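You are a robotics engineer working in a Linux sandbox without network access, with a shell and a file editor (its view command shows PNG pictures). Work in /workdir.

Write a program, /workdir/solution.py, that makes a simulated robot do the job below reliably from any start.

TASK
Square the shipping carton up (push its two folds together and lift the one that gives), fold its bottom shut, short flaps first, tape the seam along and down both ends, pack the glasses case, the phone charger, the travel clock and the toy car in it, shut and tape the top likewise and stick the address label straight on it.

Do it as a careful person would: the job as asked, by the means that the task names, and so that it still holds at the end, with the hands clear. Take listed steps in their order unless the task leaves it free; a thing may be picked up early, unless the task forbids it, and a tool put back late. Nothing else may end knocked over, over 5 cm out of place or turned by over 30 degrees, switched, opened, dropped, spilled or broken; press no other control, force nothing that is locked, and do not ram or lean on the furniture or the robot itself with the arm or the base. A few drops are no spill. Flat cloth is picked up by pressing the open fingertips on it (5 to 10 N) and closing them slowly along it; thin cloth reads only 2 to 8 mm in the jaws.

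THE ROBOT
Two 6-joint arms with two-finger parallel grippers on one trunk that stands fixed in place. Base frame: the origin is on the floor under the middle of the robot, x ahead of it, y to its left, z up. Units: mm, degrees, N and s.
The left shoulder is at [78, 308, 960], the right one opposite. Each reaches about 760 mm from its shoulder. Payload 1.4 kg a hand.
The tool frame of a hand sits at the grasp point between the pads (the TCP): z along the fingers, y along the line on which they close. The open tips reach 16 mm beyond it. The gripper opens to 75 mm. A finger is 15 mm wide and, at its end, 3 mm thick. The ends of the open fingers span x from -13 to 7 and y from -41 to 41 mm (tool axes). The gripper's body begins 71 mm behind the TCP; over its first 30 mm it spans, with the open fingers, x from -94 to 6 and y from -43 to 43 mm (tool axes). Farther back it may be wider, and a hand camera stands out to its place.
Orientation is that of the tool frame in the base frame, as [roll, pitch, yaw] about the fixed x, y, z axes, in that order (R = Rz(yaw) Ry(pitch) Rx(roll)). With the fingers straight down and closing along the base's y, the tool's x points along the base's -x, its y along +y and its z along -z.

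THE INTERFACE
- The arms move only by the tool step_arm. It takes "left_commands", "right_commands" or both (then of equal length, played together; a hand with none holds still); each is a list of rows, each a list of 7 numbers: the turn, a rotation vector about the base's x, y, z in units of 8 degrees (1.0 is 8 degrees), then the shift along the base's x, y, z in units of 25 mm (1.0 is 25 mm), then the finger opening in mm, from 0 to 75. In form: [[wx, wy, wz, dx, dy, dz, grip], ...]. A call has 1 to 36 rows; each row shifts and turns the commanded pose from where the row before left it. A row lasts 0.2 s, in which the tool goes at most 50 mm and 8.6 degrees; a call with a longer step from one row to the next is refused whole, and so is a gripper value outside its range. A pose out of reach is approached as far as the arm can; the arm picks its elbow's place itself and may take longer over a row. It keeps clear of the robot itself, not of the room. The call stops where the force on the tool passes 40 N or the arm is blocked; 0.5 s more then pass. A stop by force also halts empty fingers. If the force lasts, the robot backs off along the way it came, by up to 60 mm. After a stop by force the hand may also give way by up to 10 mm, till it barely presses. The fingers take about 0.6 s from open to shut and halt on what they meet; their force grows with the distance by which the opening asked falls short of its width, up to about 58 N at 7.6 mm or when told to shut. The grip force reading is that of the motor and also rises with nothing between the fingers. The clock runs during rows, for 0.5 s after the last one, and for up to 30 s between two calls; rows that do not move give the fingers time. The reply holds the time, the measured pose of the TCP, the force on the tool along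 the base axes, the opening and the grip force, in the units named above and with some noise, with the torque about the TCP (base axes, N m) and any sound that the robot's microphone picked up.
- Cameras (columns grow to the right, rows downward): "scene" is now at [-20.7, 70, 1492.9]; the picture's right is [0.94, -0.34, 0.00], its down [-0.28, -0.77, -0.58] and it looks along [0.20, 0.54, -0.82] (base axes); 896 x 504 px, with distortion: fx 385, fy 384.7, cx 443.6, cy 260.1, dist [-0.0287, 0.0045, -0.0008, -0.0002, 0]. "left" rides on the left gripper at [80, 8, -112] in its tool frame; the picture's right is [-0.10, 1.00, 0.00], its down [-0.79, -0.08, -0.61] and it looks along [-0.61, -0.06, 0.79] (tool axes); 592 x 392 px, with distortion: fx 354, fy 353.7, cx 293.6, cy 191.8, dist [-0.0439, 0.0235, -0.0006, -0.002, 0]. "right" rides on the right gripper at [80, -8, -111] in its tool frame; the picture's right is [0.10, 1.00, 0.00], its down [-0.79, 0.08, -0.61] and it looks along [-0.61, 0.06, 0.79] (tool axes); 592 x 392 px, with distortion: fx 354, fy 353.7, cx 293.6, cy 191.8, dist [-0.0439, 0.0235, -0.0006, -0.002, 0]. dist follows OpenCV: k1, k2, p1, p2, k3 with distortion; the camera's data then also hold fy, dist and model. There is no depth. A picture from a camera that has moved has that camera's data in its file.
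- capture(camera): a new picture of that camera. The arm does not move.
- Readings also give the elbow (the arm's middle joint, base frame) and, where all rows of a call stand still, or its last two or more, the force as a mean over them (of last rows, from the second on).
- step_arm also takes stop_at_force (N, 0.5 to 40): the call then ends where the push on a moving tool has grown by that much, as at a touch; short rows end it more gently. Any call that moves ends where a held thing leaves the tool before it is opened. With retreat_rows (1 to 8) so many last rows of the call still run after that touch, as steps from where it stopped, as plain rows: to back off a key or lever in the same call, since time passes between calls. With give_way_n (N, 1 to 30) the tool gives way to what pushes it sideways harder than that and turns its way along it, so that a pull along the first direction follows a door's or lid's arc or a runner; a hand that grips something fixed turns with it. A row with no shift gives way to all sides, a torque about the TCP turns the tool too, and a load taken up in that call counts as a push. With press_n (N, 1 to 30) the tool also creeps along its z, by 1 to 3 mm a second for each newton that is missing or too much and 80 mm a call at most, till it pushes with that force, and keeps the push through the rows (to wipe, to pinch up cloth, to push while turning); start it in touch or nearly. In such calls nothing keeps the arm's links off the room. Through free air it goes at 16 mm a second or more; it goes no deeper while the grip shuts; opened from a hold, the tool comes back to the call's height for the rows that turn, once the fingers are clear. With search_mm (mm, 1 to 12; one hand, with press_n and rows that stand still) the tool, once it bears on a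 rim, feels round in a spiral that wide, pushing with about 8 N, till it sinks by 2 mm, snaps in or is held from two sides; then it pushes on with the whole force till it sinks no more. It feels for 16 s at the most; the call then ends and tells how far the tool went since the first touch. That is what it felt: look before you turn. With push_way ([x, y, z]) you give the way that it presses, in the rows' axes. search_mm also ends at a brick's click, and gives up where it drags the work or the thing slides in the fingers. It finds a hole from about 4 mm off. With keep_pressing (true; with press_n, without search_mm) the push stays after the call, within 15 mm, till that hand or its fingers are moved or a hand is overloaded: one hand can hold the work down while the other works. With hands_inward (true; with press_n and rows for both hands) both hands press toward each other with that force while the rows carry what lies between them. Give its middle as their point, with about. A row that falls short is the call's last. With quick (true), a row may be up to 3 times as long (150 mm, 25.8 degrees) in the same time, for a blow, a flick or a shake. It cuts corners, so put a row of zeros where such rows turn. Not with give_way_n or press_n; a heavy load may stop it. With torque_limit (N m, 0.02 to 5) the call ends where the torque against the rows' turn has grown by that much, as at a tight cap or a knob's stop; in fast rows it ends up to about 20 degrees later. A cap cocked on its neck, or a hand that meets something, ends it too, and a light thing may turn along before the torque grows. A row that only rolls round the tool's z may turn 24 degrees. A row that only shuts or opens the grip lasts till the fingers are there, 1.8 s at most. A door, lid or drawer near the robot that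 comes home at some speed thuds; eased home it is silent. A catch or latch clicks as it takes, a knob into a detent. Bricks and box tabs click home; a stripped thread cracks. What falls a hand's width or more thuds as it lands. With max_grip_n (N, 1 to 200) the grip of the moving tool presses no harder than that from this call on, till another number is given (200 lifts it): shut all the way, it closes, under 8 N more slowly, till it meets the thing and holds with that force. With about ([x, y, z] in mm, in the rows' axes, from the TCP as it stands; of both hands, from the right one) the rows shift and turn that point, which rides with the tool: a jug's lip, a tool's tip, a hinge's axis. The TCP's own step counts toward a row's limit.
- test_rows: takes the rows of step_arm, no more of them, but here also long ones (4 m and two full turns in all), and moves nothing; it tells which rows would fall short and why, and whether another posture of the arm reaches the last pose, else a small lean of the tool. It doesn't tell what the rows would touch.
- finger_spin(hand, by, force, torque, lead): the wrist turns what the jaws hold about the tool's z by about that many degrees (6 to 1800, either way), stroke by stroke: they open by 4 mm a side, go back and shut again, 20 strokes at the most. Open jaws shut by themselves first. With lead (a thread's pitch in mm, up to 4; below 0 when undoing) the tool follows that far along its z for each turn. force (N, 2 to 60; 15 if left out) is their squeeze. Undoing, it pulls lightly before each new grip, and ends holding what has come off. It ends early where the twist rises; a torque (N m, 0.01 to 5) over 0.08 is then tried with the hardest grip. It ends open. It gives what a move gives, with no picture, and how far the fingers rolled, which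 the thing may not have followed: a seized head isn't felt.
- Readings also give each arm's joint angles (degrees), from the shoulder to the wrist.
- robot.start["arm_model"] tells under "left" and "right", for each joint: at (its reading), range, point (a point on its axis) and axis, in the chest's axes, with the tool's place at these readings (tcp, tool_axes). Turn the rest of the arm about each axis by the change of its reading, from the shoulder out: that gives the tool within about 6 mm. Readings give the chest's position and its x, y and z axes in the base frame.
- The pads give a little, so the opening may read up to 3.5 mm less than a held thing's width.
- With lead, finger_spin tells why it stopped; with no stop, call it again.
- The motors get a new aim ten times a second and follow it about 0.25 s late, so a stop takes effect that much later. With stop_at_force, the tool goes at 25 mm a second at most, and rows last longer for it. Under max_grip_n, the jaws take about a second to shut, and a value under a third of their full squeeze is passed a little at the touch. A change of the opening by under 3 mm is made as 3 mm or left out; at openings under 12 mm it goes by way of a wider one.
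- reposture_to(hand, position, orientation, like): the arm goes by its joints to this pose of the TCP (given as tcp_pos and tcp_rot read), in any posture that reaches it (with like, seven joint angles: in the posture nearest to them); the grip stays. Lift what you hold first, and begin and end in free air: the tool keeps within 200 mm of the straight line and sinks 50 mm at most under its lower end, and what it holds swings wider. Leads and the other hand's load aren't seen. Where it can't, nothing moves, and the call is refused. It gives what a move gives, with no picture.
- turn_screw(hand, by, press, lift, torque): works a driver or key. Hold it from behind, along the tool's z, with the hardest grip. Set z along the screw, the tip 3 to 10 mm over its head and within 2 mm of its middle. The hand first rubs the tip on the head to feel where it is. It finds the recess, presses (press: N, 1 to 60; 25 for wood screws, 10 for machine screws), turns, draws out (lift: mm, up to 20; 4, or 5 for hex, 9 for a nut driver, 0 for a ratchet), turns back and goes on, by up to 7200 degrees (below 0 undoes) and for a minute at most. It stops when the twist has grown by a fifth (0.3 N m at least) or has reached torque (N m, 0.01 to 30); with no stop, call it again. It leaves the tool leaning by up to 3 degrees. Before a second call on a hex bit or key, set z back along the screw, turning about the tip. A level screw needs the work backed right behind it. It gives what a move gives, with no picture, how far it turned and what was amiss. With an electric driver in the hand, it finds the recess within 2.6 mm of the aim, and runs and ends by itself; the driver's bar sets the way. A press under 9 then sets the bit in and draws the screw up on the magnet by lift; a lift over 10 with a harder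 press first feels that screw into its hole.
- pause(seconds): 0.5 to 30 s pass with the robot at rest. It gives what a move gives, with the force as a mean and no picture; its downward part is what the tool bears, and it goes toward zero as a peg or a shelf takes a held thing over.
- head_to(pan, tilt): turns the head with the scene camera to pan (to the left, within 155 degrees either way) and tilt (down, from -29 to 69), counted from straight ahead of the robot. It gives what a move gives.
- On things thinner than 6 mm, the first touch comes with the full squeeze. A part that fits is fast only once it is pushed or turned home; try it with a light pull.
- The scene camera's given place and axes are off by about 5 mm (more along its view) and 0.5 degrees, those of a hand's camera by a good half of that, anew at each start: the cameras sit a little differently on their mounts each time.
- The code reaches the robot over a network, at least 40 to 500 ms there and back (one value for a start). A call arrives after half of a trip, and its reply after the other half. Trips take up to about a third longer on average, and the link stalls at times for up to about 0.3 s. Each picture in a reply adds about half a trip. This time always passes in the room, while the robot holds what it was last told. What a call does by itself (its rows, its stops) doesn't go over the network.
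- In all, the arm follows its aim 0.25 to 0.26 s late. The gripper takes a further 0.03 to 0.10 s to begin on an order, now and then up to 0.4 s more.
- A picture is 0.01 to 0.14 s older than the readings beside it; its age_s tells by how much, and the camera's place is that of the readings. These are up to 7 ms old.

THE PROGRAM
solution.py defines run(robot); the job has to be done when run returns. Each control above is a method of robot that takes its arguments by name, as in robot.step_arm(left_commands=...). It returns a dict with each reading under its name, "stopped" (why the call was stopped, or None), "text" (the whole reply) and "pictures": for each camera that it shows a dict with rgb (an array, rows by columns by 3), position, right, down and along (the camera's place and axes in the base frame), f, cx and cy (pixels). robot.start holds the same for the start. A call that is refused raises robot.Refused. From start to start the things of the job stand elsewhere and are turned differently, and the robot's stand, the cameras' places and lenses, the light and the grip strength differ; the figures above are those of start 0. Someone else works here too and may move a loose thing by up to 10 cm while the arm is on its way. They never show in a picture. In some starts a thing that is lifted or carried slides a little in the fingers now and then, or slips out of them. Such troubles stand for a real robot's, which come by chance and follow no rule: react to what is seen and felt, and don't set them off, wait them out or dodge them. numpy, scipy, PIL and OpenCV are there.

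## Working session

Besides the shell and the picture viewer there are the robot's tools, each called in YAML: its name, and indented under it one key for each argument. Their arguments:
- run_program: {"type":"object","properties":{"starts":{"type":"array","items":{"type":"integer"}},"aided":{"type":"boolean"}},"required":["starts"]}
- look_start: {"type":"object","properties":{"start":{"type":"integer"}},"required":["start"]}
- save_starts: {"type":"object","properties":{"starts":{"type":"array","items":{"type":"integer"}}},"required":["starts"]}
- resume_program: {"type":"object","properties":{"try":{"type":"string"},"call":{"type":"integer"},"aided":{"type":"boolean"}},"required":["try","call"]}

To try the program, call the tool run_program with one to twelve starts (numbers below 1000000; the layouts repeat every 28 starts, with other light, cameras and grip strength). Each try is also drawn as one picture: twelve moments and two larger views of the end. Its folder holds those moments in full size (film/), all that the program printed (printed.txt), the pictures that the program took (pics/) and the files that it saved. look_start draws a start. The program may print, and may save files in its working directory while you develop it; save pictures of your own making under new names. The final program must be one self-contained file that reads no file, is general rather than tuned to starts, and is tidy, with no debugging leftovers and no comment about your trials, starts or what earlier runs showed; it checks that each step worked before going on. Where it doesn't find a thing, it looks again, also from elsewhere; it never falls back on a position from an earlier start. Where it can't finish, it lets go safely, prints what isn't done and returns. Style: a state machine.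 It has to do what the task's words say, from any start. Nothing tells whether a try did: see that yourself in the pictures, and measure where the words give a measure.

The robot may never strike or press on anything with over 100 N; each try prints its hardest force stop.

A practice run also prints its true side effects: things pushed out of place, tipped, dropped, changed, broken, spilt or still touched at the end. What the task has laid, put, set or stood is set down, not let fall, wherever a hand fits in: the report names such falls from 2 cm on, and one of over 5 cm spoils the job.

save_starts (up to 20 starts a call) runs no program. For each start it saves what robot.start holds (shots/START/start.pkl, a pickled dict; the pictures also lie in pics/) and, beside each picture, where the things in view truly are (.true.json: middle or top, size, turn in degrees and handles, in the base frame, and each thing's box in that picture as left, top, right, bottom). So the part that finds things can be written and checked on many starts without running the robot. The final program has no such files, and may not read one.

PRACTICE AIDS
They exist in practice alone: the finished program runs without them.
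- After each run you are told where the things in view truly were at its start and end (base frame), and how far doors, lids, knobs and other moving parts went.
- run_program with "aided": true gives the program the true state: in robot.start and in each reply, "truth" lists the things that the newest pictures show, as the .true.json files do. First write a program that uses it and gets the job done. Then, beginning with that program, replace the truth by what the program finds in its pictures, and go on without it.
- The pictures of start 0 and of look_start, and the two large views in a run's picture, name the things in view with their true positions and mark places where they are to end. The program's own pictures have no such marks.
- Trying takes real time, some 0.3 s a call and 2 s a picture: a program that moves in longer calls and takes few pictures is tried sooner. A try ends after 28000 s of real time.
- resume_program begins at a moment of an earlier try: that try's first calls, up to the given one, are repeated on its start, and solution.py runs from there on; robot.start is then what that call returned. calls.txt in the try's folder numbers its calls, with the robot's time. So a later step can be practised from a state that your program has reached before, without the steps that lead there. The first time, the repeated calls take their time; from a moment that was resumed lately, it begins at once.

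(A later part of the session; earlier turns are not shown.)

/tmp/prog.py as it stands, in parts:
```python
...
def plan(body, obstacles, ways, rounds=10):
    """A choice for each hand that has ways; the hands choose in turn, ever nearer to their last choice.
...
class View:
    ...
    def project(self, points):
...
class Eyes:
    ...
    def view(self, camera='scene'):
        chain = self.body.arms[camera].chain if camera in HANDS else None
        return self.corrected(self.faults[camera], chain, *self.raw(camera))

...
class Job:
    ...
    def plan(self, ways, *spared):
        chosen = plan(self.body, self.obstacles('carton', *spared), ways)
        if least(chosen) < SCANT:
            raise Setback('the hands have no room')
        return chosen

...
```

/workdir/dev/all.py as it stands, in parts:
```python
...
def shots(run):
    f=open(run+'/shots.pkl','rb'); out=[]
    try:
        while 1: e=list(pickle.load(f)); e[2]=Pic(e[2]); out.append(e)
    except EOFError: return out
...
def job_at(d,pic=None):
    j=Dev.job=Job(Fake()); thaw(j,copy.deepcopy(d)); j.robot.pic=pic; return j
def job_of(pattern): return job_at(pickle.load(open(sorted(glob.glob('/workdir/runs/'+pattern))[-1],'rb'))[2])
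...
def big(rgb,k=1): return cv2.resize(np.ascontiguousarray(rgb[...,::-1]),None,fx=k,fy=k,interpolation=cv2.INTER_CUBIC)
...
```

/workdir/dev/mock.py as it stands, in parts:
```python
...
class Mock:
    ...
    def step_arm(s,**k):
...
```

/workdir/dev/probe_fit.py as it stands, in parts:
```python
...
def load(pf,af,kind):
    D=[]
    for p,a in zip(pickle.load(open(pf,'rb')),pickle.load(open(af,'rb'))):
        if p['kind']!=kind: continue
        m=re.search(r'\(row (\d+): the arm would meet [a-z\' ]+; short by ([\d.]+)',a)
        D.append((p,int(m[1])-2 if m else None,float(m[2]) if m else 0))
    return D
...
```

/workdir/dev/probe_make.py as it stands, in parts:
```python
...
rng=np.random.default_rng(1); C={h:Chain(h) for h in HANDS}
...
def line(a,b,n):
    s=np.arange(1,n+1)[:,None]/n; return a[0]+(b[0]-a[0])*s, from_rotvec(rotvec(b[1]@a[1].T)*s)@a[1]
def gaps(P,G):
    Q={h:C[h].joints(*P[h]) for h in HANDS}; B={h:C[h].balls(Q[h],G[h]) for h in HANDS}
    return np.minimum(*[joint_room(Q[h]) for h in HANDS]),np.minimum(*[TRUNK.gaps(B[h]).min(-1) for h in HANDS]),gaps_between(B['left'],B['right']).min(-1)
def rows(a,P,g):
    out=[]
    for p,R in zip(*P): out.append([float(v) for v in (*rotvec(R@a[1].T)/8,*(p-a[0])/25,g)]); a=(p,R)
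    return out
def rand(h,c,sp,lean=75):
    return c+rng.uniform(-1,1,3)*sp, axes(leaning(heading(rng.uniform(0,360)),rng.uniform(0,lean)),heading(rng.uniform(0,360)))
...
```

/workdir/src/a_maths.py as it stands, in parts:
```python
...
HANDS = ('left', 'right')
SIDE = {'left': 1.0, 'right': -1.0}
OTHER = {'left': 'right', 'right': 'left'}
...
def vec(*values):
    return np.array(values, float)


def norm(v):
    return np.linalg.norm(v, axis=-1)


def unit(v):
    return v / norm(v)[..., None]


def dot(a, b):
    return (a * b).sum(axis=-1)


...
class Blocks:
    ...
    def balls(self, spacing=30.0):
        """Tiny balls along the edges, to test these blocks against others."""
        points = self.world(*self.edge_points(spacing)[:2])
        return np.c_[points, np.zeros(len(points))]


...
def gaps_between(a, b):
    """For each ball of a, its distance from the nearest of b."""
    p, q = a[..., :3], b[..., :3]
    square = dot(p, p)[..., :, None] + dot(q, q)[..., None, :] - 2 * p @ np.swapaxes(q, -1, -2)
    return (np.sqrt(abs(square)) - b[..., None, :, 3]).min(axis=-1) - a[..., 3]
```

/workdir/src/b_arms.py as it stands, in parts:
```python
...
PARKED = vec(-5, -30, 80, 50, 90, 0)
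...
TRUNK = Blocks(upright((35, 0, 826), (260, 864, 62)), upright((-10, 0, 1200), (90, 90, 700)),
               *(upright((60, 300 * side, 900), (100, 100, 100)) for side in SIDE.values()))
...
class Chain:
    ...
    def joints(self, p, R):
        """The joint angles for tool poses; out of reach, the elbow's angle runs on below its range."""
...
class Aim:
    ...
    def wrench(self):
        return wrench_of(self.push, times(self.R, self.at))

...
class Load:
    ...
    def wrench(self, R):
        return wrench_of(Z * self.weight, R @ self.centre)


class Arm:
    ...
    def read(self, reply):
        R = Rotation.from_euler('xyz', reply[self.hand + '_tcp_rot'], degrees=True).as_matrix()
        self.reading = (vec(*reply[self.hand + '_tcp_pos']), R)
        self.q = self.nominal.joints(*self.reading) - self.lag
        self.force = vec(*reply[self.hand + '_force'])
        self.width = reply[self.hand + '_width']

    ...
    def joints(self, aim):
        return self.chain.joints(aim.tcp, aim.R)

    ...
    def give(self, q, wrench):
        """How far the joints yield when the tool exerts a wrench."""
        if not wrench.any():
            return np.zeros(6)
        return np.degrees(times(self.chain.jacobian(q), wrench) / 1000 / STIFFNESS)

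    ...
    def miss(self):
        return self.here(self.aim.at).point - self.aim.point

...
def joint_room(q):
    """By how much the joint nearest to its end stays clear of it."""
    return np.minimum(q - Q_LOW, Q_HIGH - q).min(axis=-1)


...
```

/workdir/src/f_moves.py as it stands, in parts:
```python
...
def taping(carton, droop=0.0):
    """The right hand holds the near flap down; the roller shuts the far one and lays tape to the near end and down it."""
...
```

```bash
cd /workdir && dev/L 29 150 | sed -n '/== tape 1/,/== tape 24/p' | grep -v -E '>>|seen|back' | head -50; dev/L 30 150 | sed -n '/== tape 1/,/SETB/p' | grep -v -E '>>|seen|back'; dev/L 29 150 | sed -n '/== tape 516/,/SETB/p' | grep -v -E '>>|seen|back'; grep -E '^(18[0-9]|19[0-9]|20[0-9]) ' runs/079_start{29,30}/settle.txt
```

```text
== tape 159 t 358.7 cpu 104.6
  plan l 25/24 [  6   1 273 230]
  found 163 gun 0.45 [2.  4.1] 1
  plan l 25/25 [ 0 60]
  plan l 25/25 [ 0 60]
171 take l 3,0,10 p0 w59 kbf=48 lbf=88 rbf=88 rw=89 C=389,-42,866/-63/90
176 set_ l -2,0,-3 p0 w22 kbf=48 lbf=88 rbf=88 rw=89 C=389,-42,866/-63/90
  handle 7.1
178 take l 6,-2,9 p0 w22 kbf=48 lbf=88 rbf=88 rw=89 C=389,-42,866/-63/90 G[5. 6. 0.]
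  plan l 22/22 [48] r 25/23 [ 73  17 109 147]
  handle 7.1
  plan l 22/22 [48] r 25/24 [ 72  19 105 152]
187 tape r 2,0,-5 p14 w0 kbf=48 rw=89 C=388,-43,866/-63/90 G[-0.  3. -4.]
188 tape l 1,1,9 p0 w22 kbf=48 rw=89 C=388,-43,866/-63/90 G[-0.  4. -3.]
195 tape l 0,0,0 p0 w22 r 3,2,-1 p0 w0 rw=89 C=386,-44,866/-66/90 G[-1.  4. -4.]
203 put_ l -3,1,0 p0 w22 rw=89 C=386,-44,866/-66/90 G[7. 9. 2.]
204 put_ l -13,5,-19 p0 w60  C=386,-44,866/-66/90
  tape ###########
  tape #####
== tape 207 t 450.0 cpu 109.6
  plan l 8/4 [28 10  0] r 25/24 [42 16  0]
SETBACK the arm was stopped (out of reach) ['tape', 'make_room', 'shift_carton', 'perform', 'begin', 'approach', 'travel', 'travel', 'follow', 'go']
== recover 209 t 478.9 cpu 129.2
== tape 213 t 486.5 cpu 129.5
  plan l 12/10 [33 11  0] r 25/21 [43 44  0]
219 perf l 7,0,2 p0 w75 r 1,2,1 p0 w75 rw=89 C=429,27,866/-157/90
  plan l 25/22 [ 39 -38   0] r 25/25 [44 -9  0]
228 perf l -2,-1,5 p0 w75 r 2,0,2 p0 w75 rw=89 C=538,37,866/143/90
  plan l 25/24 [  6   1 273 230]
  found 237 gun 0.49 [-0.5  2.5] -0
  plan l 25/25 [ 0 60]
  plan l 25/25 [ 0 60]
244 take l 4,-1,10 p0 w60 rw=89 C=538,37,866/143/90
249 set_ l 1,1,0 p0 w22 rw=89 C=538,37,866/143/90
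  handle 5.6
251 take l 9,-1,7 p0 w22 rw=89 C=538,37,866/143/90 G[ 2.  7. -3.]
  plan l 12/12 [48] r 25/24 [ 65  21  95 150]
  handle 5.6
  plan l 12/12 [48] r 25/24 [ 70  22  91 159]
258 tape r -1,-4,-5 p14 w0 rw=89 C=540,38,866/143/90 G[ 2.  3. -1.]
259 tape l 0,1,3 p0 w22 rw=89 C=540,38,866/143/90 G[2. 3. 0.]
264 tape l -3,2,-7 p0 w22 r 2,-1,-5 p0 w0 rw=89 C=543,38,866/143/90 G[3. 5. 0.]
271 put_ l 1,1,1 p0 w22 rw=89 C=543,38,866/143/90 G[ 3.  9. -1.]
272 put_ l -14,4,-24 p0 w60 rw=89 C=543,38,866/143/90
  tape ###########
  tape #####
== tip_over 275 t 638.3 cpu 155.4
  plan l 25/24 [38 14  0] r 25/25 [46 11  0]
282 perf l 3,2,-3 p0 w75 r 2,0,-2 p0 w75 rw=89 C=549,-25,866/121/90
  plan l 25/25 [54  0  0] r 24/19 [43 -7  0]
== tape 164 t 362.8 cpu 80.1
  plan l 25/25 [  3   1 130 227]
  found 168 gun 0.72 [-1.8  4.1] 0
  plan l 25/25 [ 0 60]
  plan l 25/25 [ 0 60]
174 take l 2,3,2 p0 w60  C=387,-70,866/-49/90
178 set_ l 1,0,0 p0 w22  C=387,-70,866/-49/90
  handle 6.6
180 take l 8,2,8 p0 w22  C=387,-70,866/-49/90 G[-8.  0. -1.]
  plan l 25/25 [48] r 25/24 [ 69  15 109 156]
  handle 6.6
  plan l 25/25 [48] r 25/24 [ 69  15 109 156]
189 tape r 1,-3,-4 p14 w0 kbf=45 rw=88 C=388,-70,866/-49/90 G[-4. -5. -2.]
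190 tape l 0,0,9 p0 w22 kbf=45 rw=88 C=388,-70,866/-49/90 G[-3. -4. -1.]
197 tape l -3,4,-6 p0 w22 r 0,-4,-5 p0 w0 rw=88 C=387,-71,866/-50/90 G[-4. -3.  2.]
202 put_ l 1,0,1 p0 w22  C=387,-71,866/-50/90 G[-7. -1. -0.]
203 put_ l -6,-2,-9 p0 w60  C=387,-71,866/-50/90
  tape ###########
  tape #####
== tape 206 t 449.2 cpu 85.4
  plan l 7/-1 [28 38  1] r 25/24 [43 14  0]
SETBACK the arm was stopped (out of reach) ['tape', 'make_room', 'shift_carton', 'perform', 'begin', 'approach', 'travel', 'travel', 'follow', 'go']
== tape 516 t 1120.1 cpu 238.0
  plan l 25/24 [  6   1 273 230]
  found 523 gun 0.51 [0.8 4.5] -0
  plan l 25/25 [ 0 60]
  plan l 25/25 [ 0 60]
529 take l 0,-4,0 p0 w60 ktf=48 ltf=87 rtf=87 C=460,-166,792/141/90
533 set_ l 1,0,0 p0 w22 ktf=48 ltf=87 rtf=87 C=460,-166,792/141/90
  handle 6.0
535 take l 6,0,1 p0 w22 ktf=48 ltf=87 rtf=87 C=460,-166,792/141/90 G[ 4.  9. -3.]
  plan l 25/25 [48] r 25/23 [ 75  23 100 149]
  handle 5.9
  plan l 25/25 [48] r 25/23 [ 77  23 101 158]
544 tape r 1,-2,-5 p14 w0 ktf=48 C=462,-166,792/141/90 G[ 3.  3. -2.]
545 tape l -2,2,-2 p0 w22 ktf=48 C=462,-166,792/141/90 G[ 4.  3. -2.]
550 tape l 0,0,0 p0 w22 r 0,0,0 p0 w0 ktf=48 C=462,-166,792/141/90 G[ 4.  5. -1.]
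SETBACK the arm was stopped (out of reach) ['tape', 'go']
runs/079_start29/settle.txt:184 tape l32.4 l7.3 l7.4 l2.2 = 1.0 1.3
runs/079_start29/settle.txt:192 tape l8.7 l4.6 l2.6 l2.1 = 1.8
runs/079_start29/settle.txt:201 tape l3.6 l4.4 l4.7 l3.2 = 4.3
runs/079_start30/settle.txt:186 tape l32.0 r4.3 l13.3 l9.3 l2.0 = 3.6 1.1
runs/079_start30/settle.txt:194 tape l9.1 l4.2 l1.2 l1.9 = 2.8
runs/079_start30/settle.txt:200 tape l6.7 = 1.7
```

```bash
cd /workdir && cat > /tmp/a.py <<'E'
exec(open('dev/all.py').read())
j=job_of('079_start29/s0550*')
L,R=j.body.left,j.body.right
print(L.q,R.q,L.bias,R.bias)
a,b=L.nominal.balls(L.q,22),R.nominal.balls(R.q,0)
G=norm(a[:,None,:3]-b[None,:,:3])-a[:,None,3]-b[None,:,3]
for k in np.argsort(G,axis=None)[:6]: i,m=np.unravel_index(k,G.shape); print(i,m,G[i,m].round(),a[i],b[m])
print('gun loads')
for s in (29,30,35,36,38,39):
  for e in shots('runs/079_start%d'%s):
    A=e[3]['arms']['left']
    if e[1]=='left' and e[6]=='tape' and A.load.weight and 'take_gun' not in e[5]:
        g=A.give(A.q,A.load.wrench(A.aim.R)); print(s,e[0],A.q.round(),'give',g,'bias',A.bias,'miss',A.miss())
E
python /tmp/a.py
```

```text
[ 60.7  37.2  61.1  56.4 150.7 -60.6] [ 4.7 48.9 65.7 48.8 70.2 28.3] [0. 0. 0. 0. 0. 0.] [0. 0. 0. 0. 0. 0.]
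30 35 51.0 [ 314.6 -154.7 1155.1   36. ] [ 339.8 -277.1 1121.9   42. ]
30 36 56.0 [ 314.6 -154.7 1155.1   36. ] [ 278.1 -282.2 1133.7   42. ]
30 34 75.0 [ 314.6 -154.7 1155.1   36. ] [ 401.5 -272.1 1110.1   42. ]
30 37 92.0 [ 314.6 -154.7 1155.1   36. ] [ 228.5 -286.2 1090.3   42. ]
24 34 93.0 [ 366.9 -123.  1097.    19. ] [ 401.5 -272.1 1110.1   42. ]
24 35 97.0 [ 366.9 -123.  1097.    19. ] [ 339.8 -277.1 1121.9   42. ]
gun loads
29 186 [  47.   -9.  104.   26.  125. -104.] give [-0.  -1.7 -1.8 -7.1  1.9  0.6] bias [-0.1  0.4 -0.8  1.9 -0.7  0.1] miss [ 0.  1. -0.]
29 257 [ 60.  22.  74.  61. 152. -58.] give [-0.  -1.7 -1.3 -2.6  5.5  0.6] bias [-0.3 -0.6  0.4 -1.2 -1.8 -1.5] miss [ 0.6 -0.2 -0.8]
29 543 [ 61.  38.  56.  60. 151. -61.] give [-0.  -2.  -1.3 -2.9  5.3  0.6] bias [-0.2 -0.5  1.   0.1 -1.7 -0.5] miss [-1.5  1.2 -2.5]
29 604 [ 62.  45.  46.  55. 150. -67.] give [-0.  -2.1 -1.4 -3.7  4.9  0.6] bias [-0.1 -0.2 -2.   0.6  0.8 -0.4] miss [-1.3  0.6  3.2]
30 188 [ 57.   5.  86.  51. 145. -81.] give [-0.  -1.6 -1.5 -4.7  4.1  0.6] bias [ 0.3  0.  -0.2  1.7  0.3  0.3] miss [-0.1  1.3  3.4]
30 257 [ 54.  23.  76.  54. 150. -68.] give [-0.  -1.8 -1.4 -3.4  5.1  0.6] bias [ 0.7  2.  -2.   2.  -1.   2. ] miss [-0.7 -1.5 -6.2]
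30 307 [ 53.  22.  78.  49. 149. -72.] give [-0.  -1.8 -1.5 -3.8  4.8  0.6] bias [ 0.2  2.  -2.   2.  -0.6  2. ] miss [-0.  -0.5 -6.8]
35 279 [ 31. -20. 112.  40. 132. -98.] give [ 0.  -1.4 -1.8 -6.4  2.5  0.6] bias [ 0.2  0.7 -0.6  1.9 -0.4 -0.5] miss [-0.4 -1.8  2.4]
35 336 [ 37. -19. 122.  34. 138. -90.] give [ 0.  -1.4 -1.7 -5.7  3.2  0.6] bias [-0.6  0.7 -1.2  1.9 -1.  -0.4] miss [ 0.5 -1.3  1.1]
36 185 [ 34. -20. 111.  36. 132. -99.] give [-0.  -1.4 -1.8 -6.5  2.5  0.6] bias [ 0.1  0.4  0.1  2.  -0.6 -0.5] miss [ 0.1  0.5 -1.8]
36 261 [ 46. -22. 133.  16. 151. -95.] give [-0.  -1.2 -1.6 -5.2  3.2  0.8] bias [-2.  -1.8 -2.   2.  -2.  -2. ] miss [ 3.2 28.1 -7. ]
36 335 [ 56. -12. 123.  27. 156. -82.] give [-0.  -1.3 -1.5 -4.2  4.2  0.8] bias [-2. -2. -2.  2. -2. -2.] miss [ 2.6 21.9 -7.4]
36 395 [ 54. -14. 125.  16. 151. -93.] give [-0.  -1.4 -1.6 -5.1  3.3  0.8] bias [-2. -2. -2.  2. -2. -2.] miss [ 3.9 12.8  8.3]
38 226 [ 55. -22. 110.  43. 142. -89.] give [-0.  -1.3 -1.6 -5.5  3.4  0.6] bias [ 0.3 -0.1 -0.2  1.6 -1.  -0.5] miss [-0.8  0.8 -0.8]
38 285 [ 54.  -1. 103.  46. 152. -69.] give [-0.  -1.4 -1.4 -3.6  4.9  0.6] bias [ 0.  -0.2 -0.3  0.6 -1.9 -0.6] miss [-0.2  1.9  0.5]
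38 330 [ 52.  -4. 106.  38. 148. -78.] give [-0.  -1.5 -1.5 -4.4  4.3  0.6] bias [-0.3 -0.1 -0.1  0.9 -1.4 -0.3] miss [ 1.1 -1.7  5. ]
39 295 [ 44. -12. 103.  49. 142. -78.] give [-0.  -1.3 -1.6 -4.9  3.9  0.6] bias [-0.   0.5  0.2  1.6 -0.9 -0.4] miss [0.9 0.8 0.1]
39 359 [ 40.  -8. 116.  18. 124. -99.] give [-0.  -1.7 -1.8 -7.   1.9  0.6] bias [ 0.1  0.6 -0.8  2.  -0.2 -0. ] miss [ 1.3 -1.4  1.6]
```

```bash
cd /workdir && cat > /tmp/a.py <<'E'
exec(open('dev/all.py').read())
e=[e for e in shots('runs/079_start29') if e[0]==543][0]
j=job_at(e[3]); L,R=j.body.left,j.body.right
ch=j.plan(taping(j.things['carton']))
g,h=ch['left'].aims,ch['right'].aims
for k in (5,6):
  ql=L.joints(g[k]); qr=R.joints(h[k])
  ql=ql+L.give(ql,g[k].wrench+L.load.wrench(g[k].R))+L.bias; qr=qr+R.give(qr,h[k].wrench)+R.bias
  print(ql,qr)
  a,b=L.nominal.balls(ql,22),R.nominal.balls(qr,0)
  G=norm(a[:,None,:3]-b[None,:,:3])-a[:,None,3]-b[None,:,3]
  for k in np.argsort(G,axis=None)[:8]: i,m=np.unravel_index(k,G.shape); print(i,m,G[i,m].round(),a[i],b[m])
im=big(e[2]['rgb']) 
e=[e for e in shots('runs/079_start29') if e[0]==542][0]; j=job_at(e[3],e[2]); v=j.eyes.view(); im=big(e[2]['rgb'],1.6)
for A in j.body.arms.values():
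  for b in A.balls(A.q)[16:39]:
    p=v.project(b[:3])*1.6; cv2.circle(im,(int(p[0]),int(p[1])),int(1.6*385*b[3]/dot(b[:3]-v.p,v.R[:,2])),(0,255,0),1)
cv2.imwrite('/tmp/m.png',im)
E
python /tmp/a.py; ls runs/079_start29/film | head -20
```

```text
  plan l 25/25 [48] r 25/23 [ 75  23 100 149]
[ 60.3  34.8  60.3  52.9 154.5 -61. ] [ 3.9 50.8 71.7 48.8 75.4 34.5]
30 36 76.0 [ 314.8 -146.5 1186.9   36. ] [ 284.  -284.6 1126.9   42. ]
30 35 81.0 [ 314.8 -146.5 1186.9   36. ] [ 343.6 -280.5 1106.7   42. ]
24 35 107.0 [ 371.9 -116.9 1132.3   19. ] [ 343.6 -280.5 1106.7   42. ]
24 34 108.0 [ 371.9 -116.9 1132.3   19. ] [ 403.2 -276.3 1086.4   42. ]
30 34 108.0 [ 314.8 -146.5 1186.9   36. ] [ 403.2 -276.3 1086.4   42. ]
14 34 109.0 [ 397.  -111.4 1115.5   17. ] [ 403.2 -276.3 1086.4   42. ]
26 36 109.0 [ 284.4  -99.5 1153.7   36. ] [ 284.  -284.6 1126.9   42. ]
23 35 112.0 [ 360.6 -108.1 1110.6   19. ] [ 343.6 -280.5 1106.7   42. ]
[ 61.6  38.   62.5  55.7 150.7 -59.9] [ 3.9 50.8 71.7 48.8 75.4 34.5]
30 36 49.0 [ 308.7 -160.9 1140.5   36. ] [ 284.  -284.6 1126.9   42. ]
30 35 51.0 [ 308.7 -160.9 1140.5   36. ] [ 343.6 -280.5 1106.7   42. ]
30 37 80.0 [ 308.7 -160.9 1140.5   36. ] [ 233.  -288.1 1085.2   42. ]
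30 34 81.0 [ 308.7 -160.9 1140.5   36. ] [ 403.2 -276.3 1086.4   42. ]
24 34 93.0 [ 360.9 -128.6 1082.9   19. ] [ 403.2 -276.3 1086.4   42. ]
24 35 94.0 [ 360.9 -128.6 1082.9   19. ] [ 343.6 -280.5 1106.7   42. ]
31 36 96.0 [ 289.7 -125.7 1181.8   30. ] [ 284.  -284.6 1126.9   42. ]
14 34 97.0 [ 384.1 -122.7 1063.8   17. ] [ 403.2 -276.3 1086.4   42. ]
00_0s.png
01_227s.png
02_512s.png
03_732s.png
04_807s.png
05_887s.png
06_980s.png
07_1017s.png
08_1078s.png
09_1157s.png
10_1214s.png
11_1261s.png
```

View /tmp/m.png

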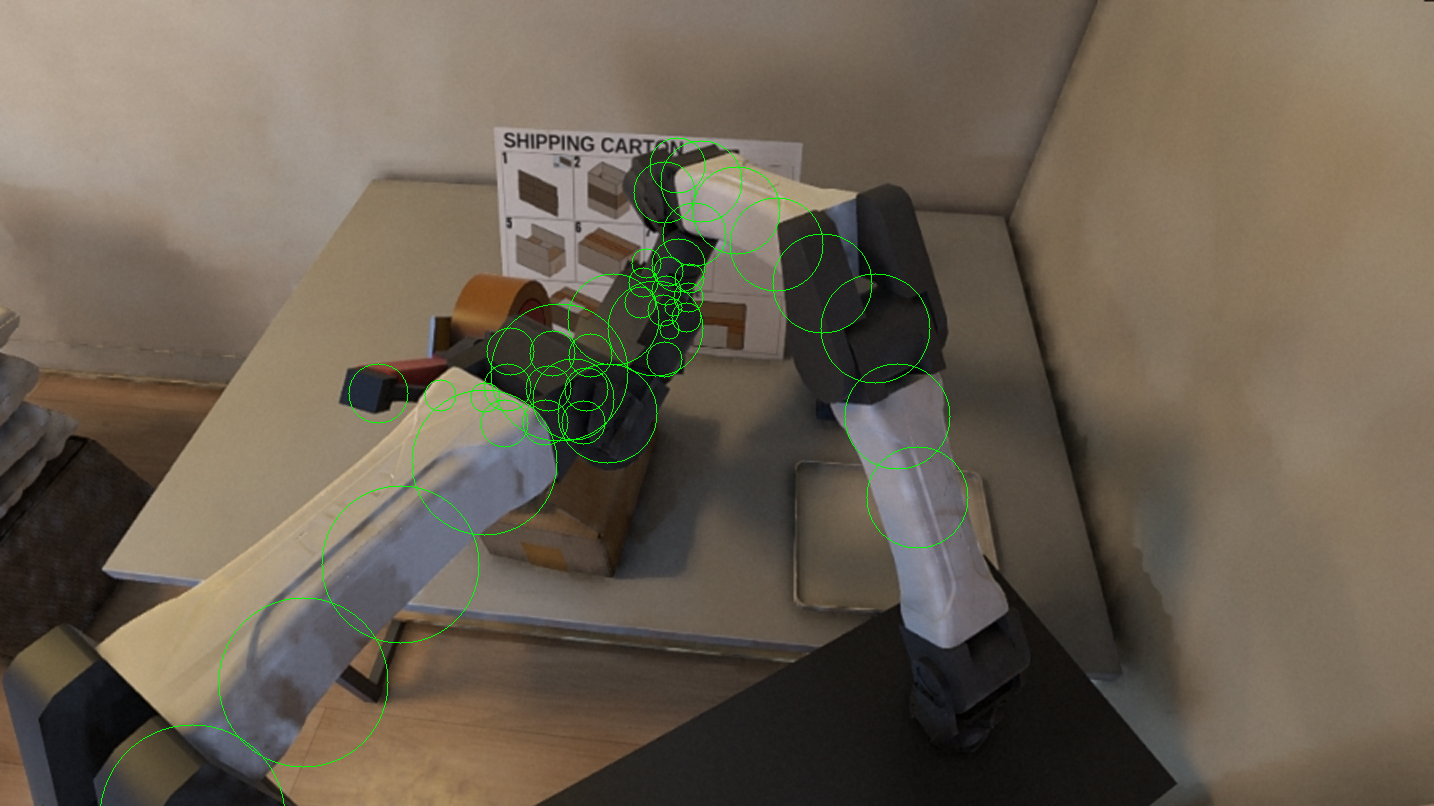

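```bash
cd /workdir && ls -t dev | head -12; cat dev/x1.py; ls runs/076*
```

```text
mock_eyes.py
hooks.py
v3.py
seen.py
state.py
sq.py
probe_make2.py
probe_fit.py
probe_make.py
all.py
pk.py
mock.py
def astride(c,wall,g,pitch):
    f=c.flap(wall); v=c.R[:,1]; ahead=v*cos(pitch)-Z*sin(pitch); z=ahead*cos(g)+f.inward*sin(g); R=axes(z,-Z*cos(pitch)-v*sin(pitch))
    s=np.sign(dot(R[...,1],-f.inward)); spot=c.frame[0]-f.inward*113.7-v*(78.7-75*sin(g)+14)+Z*10
    return [Aim(spot-f.inward*off,R,TIP+Y*37.5*np.reshape(s,np.shape(g)),f.inward*F,75) for off,F in ((25,0),(3,0),(0,10))]
def variants(job,c):
    for g in (45,30,60):
        ch=plan(job.body,job.obstacles('carton'),{h:Ways(partial(astride,c(),w),(g,g,g),(0,10,40)) for h,w in zip(HANDS,(2,0))}); say('---',brief(ch))
        if least(ch)>3: yield {h:k.aims for h,k in ch.items()}
def extra(job):
    b=job.body
    for P in variants(job,lambda:job.things['carton']):
        job.approach(**{h:p[0] for h,p in P.items()})
        b.go(step=8,**{h:p[1:] for h,p in P.items()}); job.robot.capture(camera='scene')
        b.go(step=8,**{h:b.arms[h].aim.by(Z*30) for h in P}); job.robot.capture(camera='scene')
        b.go(rest=8,**{h:b.arms[h].aim for h in P})
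        b.go(step=8,**{h:[b.arms[h].aim.by(-Z*29),p[1],p[0]] for h,p in P.items()}); job.find_carton()
answers.pkl
calls.txt
film
film.png
left.pkl
log.txt
pics
printed.txt
solution.py
```

```bash
cd /workdir && cat dev/probe_make2.py; tail -15 runs/076*/solution.py; cat dev/probe_fit.py
```

```text
exec(open('/workdir/dev/probe_make.py').read().split('out=[]; t=')[0])
out=[]; t=time.time()
while len(out)<600 and time.time()-t<400:
    G={h:float(rng.choice([0,75])) for h in HANDS}; c=vec(rng.uniform(340,440),rng.uniform(60,160),rng.uniform(950,1000)); L=rand('left',c,vec(1,1,1),60)
    st=dict(home,left=L)
    if min(g.min()-m for g,m in zip(gaps({h:line(home[h],st[h],14) for h in HANDS},{h:75 for h in HANDS}),(5,40,50)))<0: continue
    n=0
    for _ in range(1500):
        base=dict(st,right=rand('right',c+vec(-30,-70,40),vec(130,130,120)))
        if joint_room(C['right'].joints(*base['right']))<3: continue
        if not 20<gaps(base,G)[2]<50: continue
        if min(g.min()-m for g,m in zip(gaps({h:line(st[h],base[h],14) for h in HANDS},G),(2,15,18)))<0: continue
        for _ in range(8):
            end=dict(base,right=(base['right'][0]+unit(rng.normal(size=3)+Y*.5)*65,base['right'][1]))
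            P={h:line(base[h],end[h],35) for h in HANDS}; g=gaps(P,G)
            if g[0].min()>1 and g[2].min()<-18 and g[1].min()>15:
                out.append(dict(kind=1,G=G,L=None if n else (list(L[0]),list(Rotation.from_matrix(L[1]).as_euler('xyz',degrees=True))),Q={h:C[h].joints(*P[h]) for h in HANDS},rows={'right_commands':rows(home['right'],line(home['right'],base['right'],1),G['right'])+rows(base['right'],P['right'],G['right'])})); n+=1; break
        if n==25: break
pickle.dump(out,open('/workdir/runs/probes2.pkl','wb')); print(len(out),time.time()-t)
        row=lambda x,y,z:[0,0,0,x/25,y/25,z/25,0]
        show('over',robot.step_arm(left_commands=[row(0,-15,-17)]*10,right_commands=[row(0,12,-17)]*10))
        show('press',robot.step_arm(left_commands=[row(0,0,-5)]*7,right_commands=[row(0,0,-5)]*7))
        show('up',robot.step_arm(right_commands=[row(0,0,15)]*6))
        show('out and back',robot.step_arm(right_commands=[row(0,20,0)]*9+[row(0,-20,0)]*9))
        show('still',robot.step_arm(left_commands=[row(0,0,0)]*3,right_commands=[row(0,0,0)]*3))
        show('out',robot.step_arm(right_commands=[row(0,20,0)]*9))
        show('still',robot.step_arm(left_commands=[row(0,0,0)]*3,right_commands=[row(0,0,0)]*3))
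        show('back',robot.step_arm(right_commands=[row(0,-20,0)]*5))
        show('press',robot.step_arm(right_commands=[row(0,0,-15)]*6))
        show('up,out,back,press',robot.step_arm(right_commands=[row(0,0,15)]*6+[row(0,20,0)]*7+[row(0,-20,0)]*7+[row(0,0,-15)]*6))
        r=show('still',robot.step_arm(left_commands=[row(0,0,0)]*3,right_commands=[row(0,0,0)]*3))
        for h in ('left','right'): r=show('resync',robot.reposture_to(hand=h,position=r[h+'_tcp_pos'],orientation=r[h+'_tcp_rot'],like=r[h+'_joint angles']))
        show('up',robot.step_arm(left_commands=[row(0,0,10)]*10,right_commands=[row(0,0,10)]*10))
    except Exception as e: print(str(e)[:200])
exec(open('/workdir/dev/all.py').read())
import re
C={h:Chain(h) for h in HANDS}
def load(pf,af,kind):
    D=[]
    for p,a in zip(pickle.load(open(pf,'rb')),pickle.load(open(af,'rb'))):
        if p['kind']!=kind: continue
        m=re.search(r'\(row (\d+): the arm would meet [a-z\' ]+; short by ([\d.]+)',a)
        D.append((p,int(m[1])-2 if m else None,float(m[2]) if m else 0))
    return D
if sys.argv[0].endswith('probe_fit.py'):
    R={}; miss={}
    for p,k,short in load('/workdir/runs/probes.pkl','/workdir/runs/075_start27/answers.pkl',0):
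        if k is not None and k<0: continue
        kk=-1 if k is None else max(0,round(k-short/1.86))
        B=np.vstack([C[h].balls(p['Q'][h][kk],p['G'][h]) for h in HANDS]); g=TRUNK.gaps(B); i=g.argmin()
        (miss if k is None else R).setdefault(i%41,[]).append((g[i],*B[i,:3]))
    for i in sorted({*R,*miss}): print(i,len(R.get(i,[])),np.percentile(np.array(R[i])[:,0],[0,10,50,90,100]) if i in R else '','never',len(miss.get(i,[])))
```

```bash
cd /workdir && cat dev/probe_make.py | head -20; head -20 runs/076*/solution.py; grep -A3 resync runs/076*/log.txt | cut -c1-300
```

```text
# probes for the robot's own collision check
exec(open('/workdir/dev/all.py').read())
rng=np.random.default_rng(1); C={h:Chain(h) for h in HANDS}
R0=axes(-Z,X); R0=Rotation.from_euler('xyz',[180,0,180],degrees=True).as_matrix()
home={h:(vec(380,SIDE[h]*250,950),R0) for h in HANDS}
def line(a,b,n):
    s=np.arange(1,n+1)[:,None]/n; return a[0]+(b[0]-a[0])*s, from_rotvec(rotvec(b[1]@a[1].T)*s)@a[1]
def gaps(P,G):
    Q={h:C[h].joints(*P[h]) for h in HANDS}; B={h:C[h].balls(Q[h],G[h]) for h in HANDS}
    return np.minimum(*[joint_room(Q[h]) for h in HANDS]),np.minimum(*[TRUNK.gaps(B[h]).min(-1) for h in HANDS]),gaps_between(B['left'],B['right']).min(-1)
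def rows(a,P,g):
    out=[]
    for p,R in zip(*P): out.append([float(v) for v in (*rotvec(R@a[1].T)/8,*(p-a[0])/25,g)]); a=(p,R)
    return out
def rand(h,c,sp,lean=75):
    return c+rng.uniform(-1,1,3)*sp, axes(leaning(heading(rng.uniform(0,360)),rng.uniform(0,lean)),heading(rng.uniform(0,360)))
out=[]; t=time.time(); cnt=[0,0]
while len(out)<2000:
    kind=int(cnt[1]<cnt[0]*1.5); G={h:float(rng.choice([0,75])) for h in HANDS}; base=dict(home); movers=HANDS if kind else [rng.choice(HANDS)]
    c=vec(rng.uniform(380,560),rng.uniform(-150,250),rng.uniform(800,950))
import pickle
def run(robot):
    f=open('log.txt','w')
    def show(tag,r):
        print(tag,r['time_s'],r['left_tcp_pos'],r['left_force'],r['right_tcp_pos'],r['right_force'],r['stopped'],[l for l in r['text'].split('\n') if 'reach' in l or 'command' in l],file=f,flush=True); return r
    def home():
        for h,s in (('right',-1),('left',1)): r=robot.reposture_to(hand=h,position=[380,s*250,950],orientation=[180,0,180])
        return r
    r=home(); out=[]; Q=[]; like=r['left_joint angles']
    try:
        for p in pickle.load(open('/workdir/runs/probes2.pkl','rb')):
            if p['L']:
                robot.reposture_to(hand='left',position=[380,250,950],orientation=[180,0,180],like=like)
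                robot.reposture_to(hand='left',position=[float(v) for v in p['L'][0]],orientation=[float(v) for v in p['L'][1]],like=like)
                r=robot.step_arm(**{h+'_commands':[[0,0,0,0,0,0,p['G'][h]]]*4 for h in p['G']})
            out.append(robot.test_rows(**p['rows'])['text']); Q.append((r['left_tcp_pos'],r['left_tcp_rot']))
    except Exception as e: print(str(e)[:100])
    pickle.dump(out,open('answers.pkl','wb')); pickle.dump(Q,open('left.pkl','wb'))
    try:
        show('home',home())
```

```bash
cd /workdir && cat > dev/probe_make3.py <<'E'
exec(open('/workdir/dev/probe_make.py').read().split('out=[]; t=')[0])
out=[]; t=time.time(); G={h:0. for h in HANDS}; park={h:C[h].pose(PARKED) for h in HANDS}
def pose(a): return [float(v) for v in a[0]],[float(v) for v in Rotation.from_matrix(a[1]).as_euler('xyz',degrees=True)]
k=0
while len(out)<640 and time.time()-t<500:
    S=HANDS[k%2]; M=OTHER[S]; L=rand(S,vec(460,SIDE[S]*60,950),vec(100,130,30),45)
    if joint_room(C[S].joints(*L))<8: continue
    BS=C[S].balls(C[S].joints(*L),0)
    if TRUNK.gaps(BS).min()<30 or gaps_between(BS,C[M].balls(PARKED,0)).min()<90: continue
    n=0; k+=1
    for _ in range(6000):
        tgt=BS[rng.choice([30,31,32,33,34,35,35,36,36,37,38])]
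        base=rand(M,tgt[:3]+vec(60,-SIDE[S]*150,-120),vec(220,160,200),80); qb=C[M].joints(*base)
        if joint_room(qb)<4 or base[0][2]<800: continue
        BM=C[M].balls(qb,0); g=gaps_between(BM,BS)
        if not 65<g.min()<95 or gaps_between(BM,BS[:30]).min()<g.min()+10: continue
        way=np.linspace(PARKED,qb,9)[1:]; Bw=C[M].balls(np.linspace(PARKED,qb,30),0)
        if gaps_between(Bw,BS).min()<64 or TRUNK.gaps(Bw).min()<25: continue
        b=BM[g.argmin()]; o=BS[(norm(BS[:,:3]-b[:3])-BS[:,3]).argmin()]
        P=line(base,(base[0]+unit(o[:3]-b[:3])*112,base[1]),28); Q=C[M].joints(*P); B=C[M].balls(Q,0)
        if joint_room(Q).min()<1 or TRUNK.gaps(B).min()<20 or gaps_between(B,BS).min()>-5: continue
        out.append(dict(S=S,M=M,L=None if n else pose(L),qs=C[S].joints(*L),Q=Q,rows={M+'_commands':rows(park[M],C[M].pose(way),0)+rows(base,P,0)})); n+=1
        if n==40: break
pickle.dump((out,{h:pose(park[h]) for h in HANDS}),open('/workdir/runs/probes3.pkl','wb')); print(len(out),time.time()-t)
E
python dev/probe_make3.py; cat > solution.py <<'E'
import pickle
def run(robot):
    f=open('log.txt','w'); out=[]
    def show(tag,r):
        print(tag,r['time_s'],r['left_tcp_pos'],r['left_force'],r['right_tcp_pos'],r['right_force'],r['stopped'],[l for l in r['text'].split('\n') if 'reach' in l or 'command' in l],file=f,flush=True); return r
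    try:
        P,park=pickle.load(open('/workdir/runs/probes3.pkl','rb')); like=[-5,-30,0,80,50,90,0]
        robot.step_arm(**{h+'_commands':[[0,0,0,0,0,0,0]]*4 for h in park})
        for p in P:
            if p['L']:
                for h in (p['M'],p['S']): robot.reposture_to(hand=h,position=park[h][0],orientation=park[h][1],like=like)
                r=robot.reposture_to(hand=p['S'],position=p['L'][0],orientation=p['L'][1],like=like); print(p['L'][0],r[p['S']+'_tcp_pos'],file=f)
            out.append((robot.test_rows(**p['rows'])['text'],r[p['S']+'_joint angles']))
    except Exception as e: print(str(e)[:200])
    pickle.dump(out,open('answers.pkl','wb'))
    try:
        row=lambda x,y,z:[0,0,0,x/25,y/25,z/25,0]
        for h in park: robot.reposture_to(hand=h,position=park[h][0],orientation=park[h][1],like=like)
        show('home',robot.reposture_to(hand='left',position=[380,100,800],orientation=[180,0,180],like=like))
        show('same',robot.reposture_to(hand='left',position=[380,100,800],orientation=[180,0,180],like=like))
        show('still',robot.step_arm(left_commands=[row(0,0,0)]*3))
        show('up',robot.step_arm(left_commands=[row(0,0,20)]*3))
        show('down',robot.step_arm(left_commands=[row(0,0,-20)]*3))
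        for z in (780,772,765,755,745,765,800):
            try: show(z,robot.reposture_to(hand='left',position=[380,100,z],orientation=[180,0,180],like=like))
            except Exception as e: print(z,str(e)[:300],file=f)
        show('press',robot.step_arm(left_commands=[row(0,0,-5)]*12))
        for z in (745,765,800):
            try: show(z,robot.reposture_to(hand='left',position=[380,100,z],orientation=[180,0,180],like=like))
            except Exception as e: print(z,str(e)[:300],file=f)
    except Exception as e: print(str(e)[:200])
E
```

```text
644 36.88491988182068
```

run_program:
  starts: [27]

```text
start 27: the program ran to its end; ended at 314 s after 756 calls; force stops 0; side effects: none; picture: runs/081_start27/film.png
truly, at the start (base frame, mm): shipping carton middle [448.0, 25.0, 742.0], turned -88.0 degrees; glasses case middle [306.0, -433.0, 762.0], turned 170.0 degrees; shipping carton inside top [404.0, 24.0, 818.0], turned -88.0 degrees; phone charger middle [401.0, -361.0, 758.0], turned 164.0 degrees; travel clock middle [328.0, -342.0, 772.0], turned 173.0 degrees; toy car middle [252.0, -325.0, 763.0], turned 171.0 degrees; address label middle [514.0, -417.0, 815.0], turned -96.0 degrees; lost property tray middle [316.0, -388.0, 747.0], turned 168.0 degrees; shipping carton left bottom flap middle [362.0, 58.0, 748.0], turned to 0.0 degrees (shut 90.0, open 0.0); shipping carton front bottom flap middle [359.0, 22.0, 742.0], turned to 0.0 degrees (shut 90.0, open 0.0); shipping carton back bottom flap middle [364.0, -127.0, 751.0], turned to 0.0 degrees (shut 90.0, open 0.0); shipping carton right bottom flap middle [369.0, -162.0, 744.0], turned to -0.0 degrees (shut 90.0, open 0.0); shipping carton left wall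 middle [447.0, 60.0, 748.0], turned to 2.0 degrees (shut 90.0, open 0.0); shipping carton right wall middle [453.0, -160.0, 744.0], turned to 2.0 degrees (shut 90.0, open 0.0); label feeder middle [540.0, -420.0, 777.0], turned -96.0 degrees; shipping carton back wall middle [452.0, -125.0, 751.0], turned to 178.0 degrees (shut 90.0, open 0.0)
truly, at the end (base frame, mm): shipping carton middle [448.0, 25.0, 742.0], turned -88.0 degrees; glasses case middle [306.0, -433.0, 762.0], turned 170.0 degrees; shipping carton inside top [404.0, 24.0, 819.0], turned -88.0 degrees; phone charger middle [401.0, -361.0, 758.0], turned 164.0 degrees; travel clock middle [328.0, -342.0, 772.0], turned 173.0 degrees; toy car middle [252.0, -325.0, 763.0], turned 171.0 degrees; address label middle [514.0, -417.0, 815.0], turned -96.0 degrees; shipping carton left bottom flap middle [362.0, 58.0, 748.0], turned to 0.3 degrees (shut 90.0, open 0.0); shipping carton left wall middle [447.0, 60.0, 748.0], turned to 2.0 degrees (shut 90.0, open 0.0); shipping carton front bottom flap middle [359.0, 22.0, 742.0], turned to -0.0 degrees (shut 90.0, open 0.0); shipping carton left top flap middle [532.0, 63.0, 748.0], turned to 0.0 degrees (shut 90.0, open 0.0); shipping carton front top flap middle [537.0, 28.0, 742.0], turned to 0.0 degrees (shut 90.0, open 0.0); shipping carton back bottom flap middle [364.0, -127.0, 751.0], turned to 0.0 degrees (shut 90.0, open 0.0); red tape gun middle [549.0, 262.0, 769.0], turned -29.0 degrees; shipping carton back wall middle [452.0, -125.0, 751.0], turned to 178.0 degrees (shut 90.0, open 0.0); shipping carton back top flap middle [541.0, -122.0, 751.0], turned to 0.0 degrees (shut 90.0, open 0.0)
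truly, parts that move: shipping carton left bottom flap turns from 90 (shut) to 0 (open) degrees: 0 at the start, 0 to 0.3 on the way, 0.3 at the end; shipping carton front bottom flap turns from 90 (shut) to 0 (open) degrees: 0 at the start, 0 to 0 on the way, -0 at the end; shipping carton back bottom flap turns from 90 (shut) to 0 (open) degrees: 0 at the start, 0 to 0 on the way, 0 at the end; shipping carton right bottom flap turns from 90 (shut) to 0 (open) degrees: -0 at the start, -0 to -0 on the way, -0 at the end; shipping carton left wall turns from 90 (shut) to 0 (open) degrees: 2 at the start, 2 to 2 on the way, 2 at the end; shipping carton right wall turns from 90 (shut) to 0 (open) degrees: 2 at the start, 2 to 2 on the way, 2 at the end; shipping carton back wall turns from 90 (shut) to 0 (open) degrees: 178 at the start, 178 to 178 on the way, 178 at the end; shipping carton left top flap turns from 90 (shut) to 0 (open) degrees: 0 at the start, 0 to 0 on the way, 0 at the end
```

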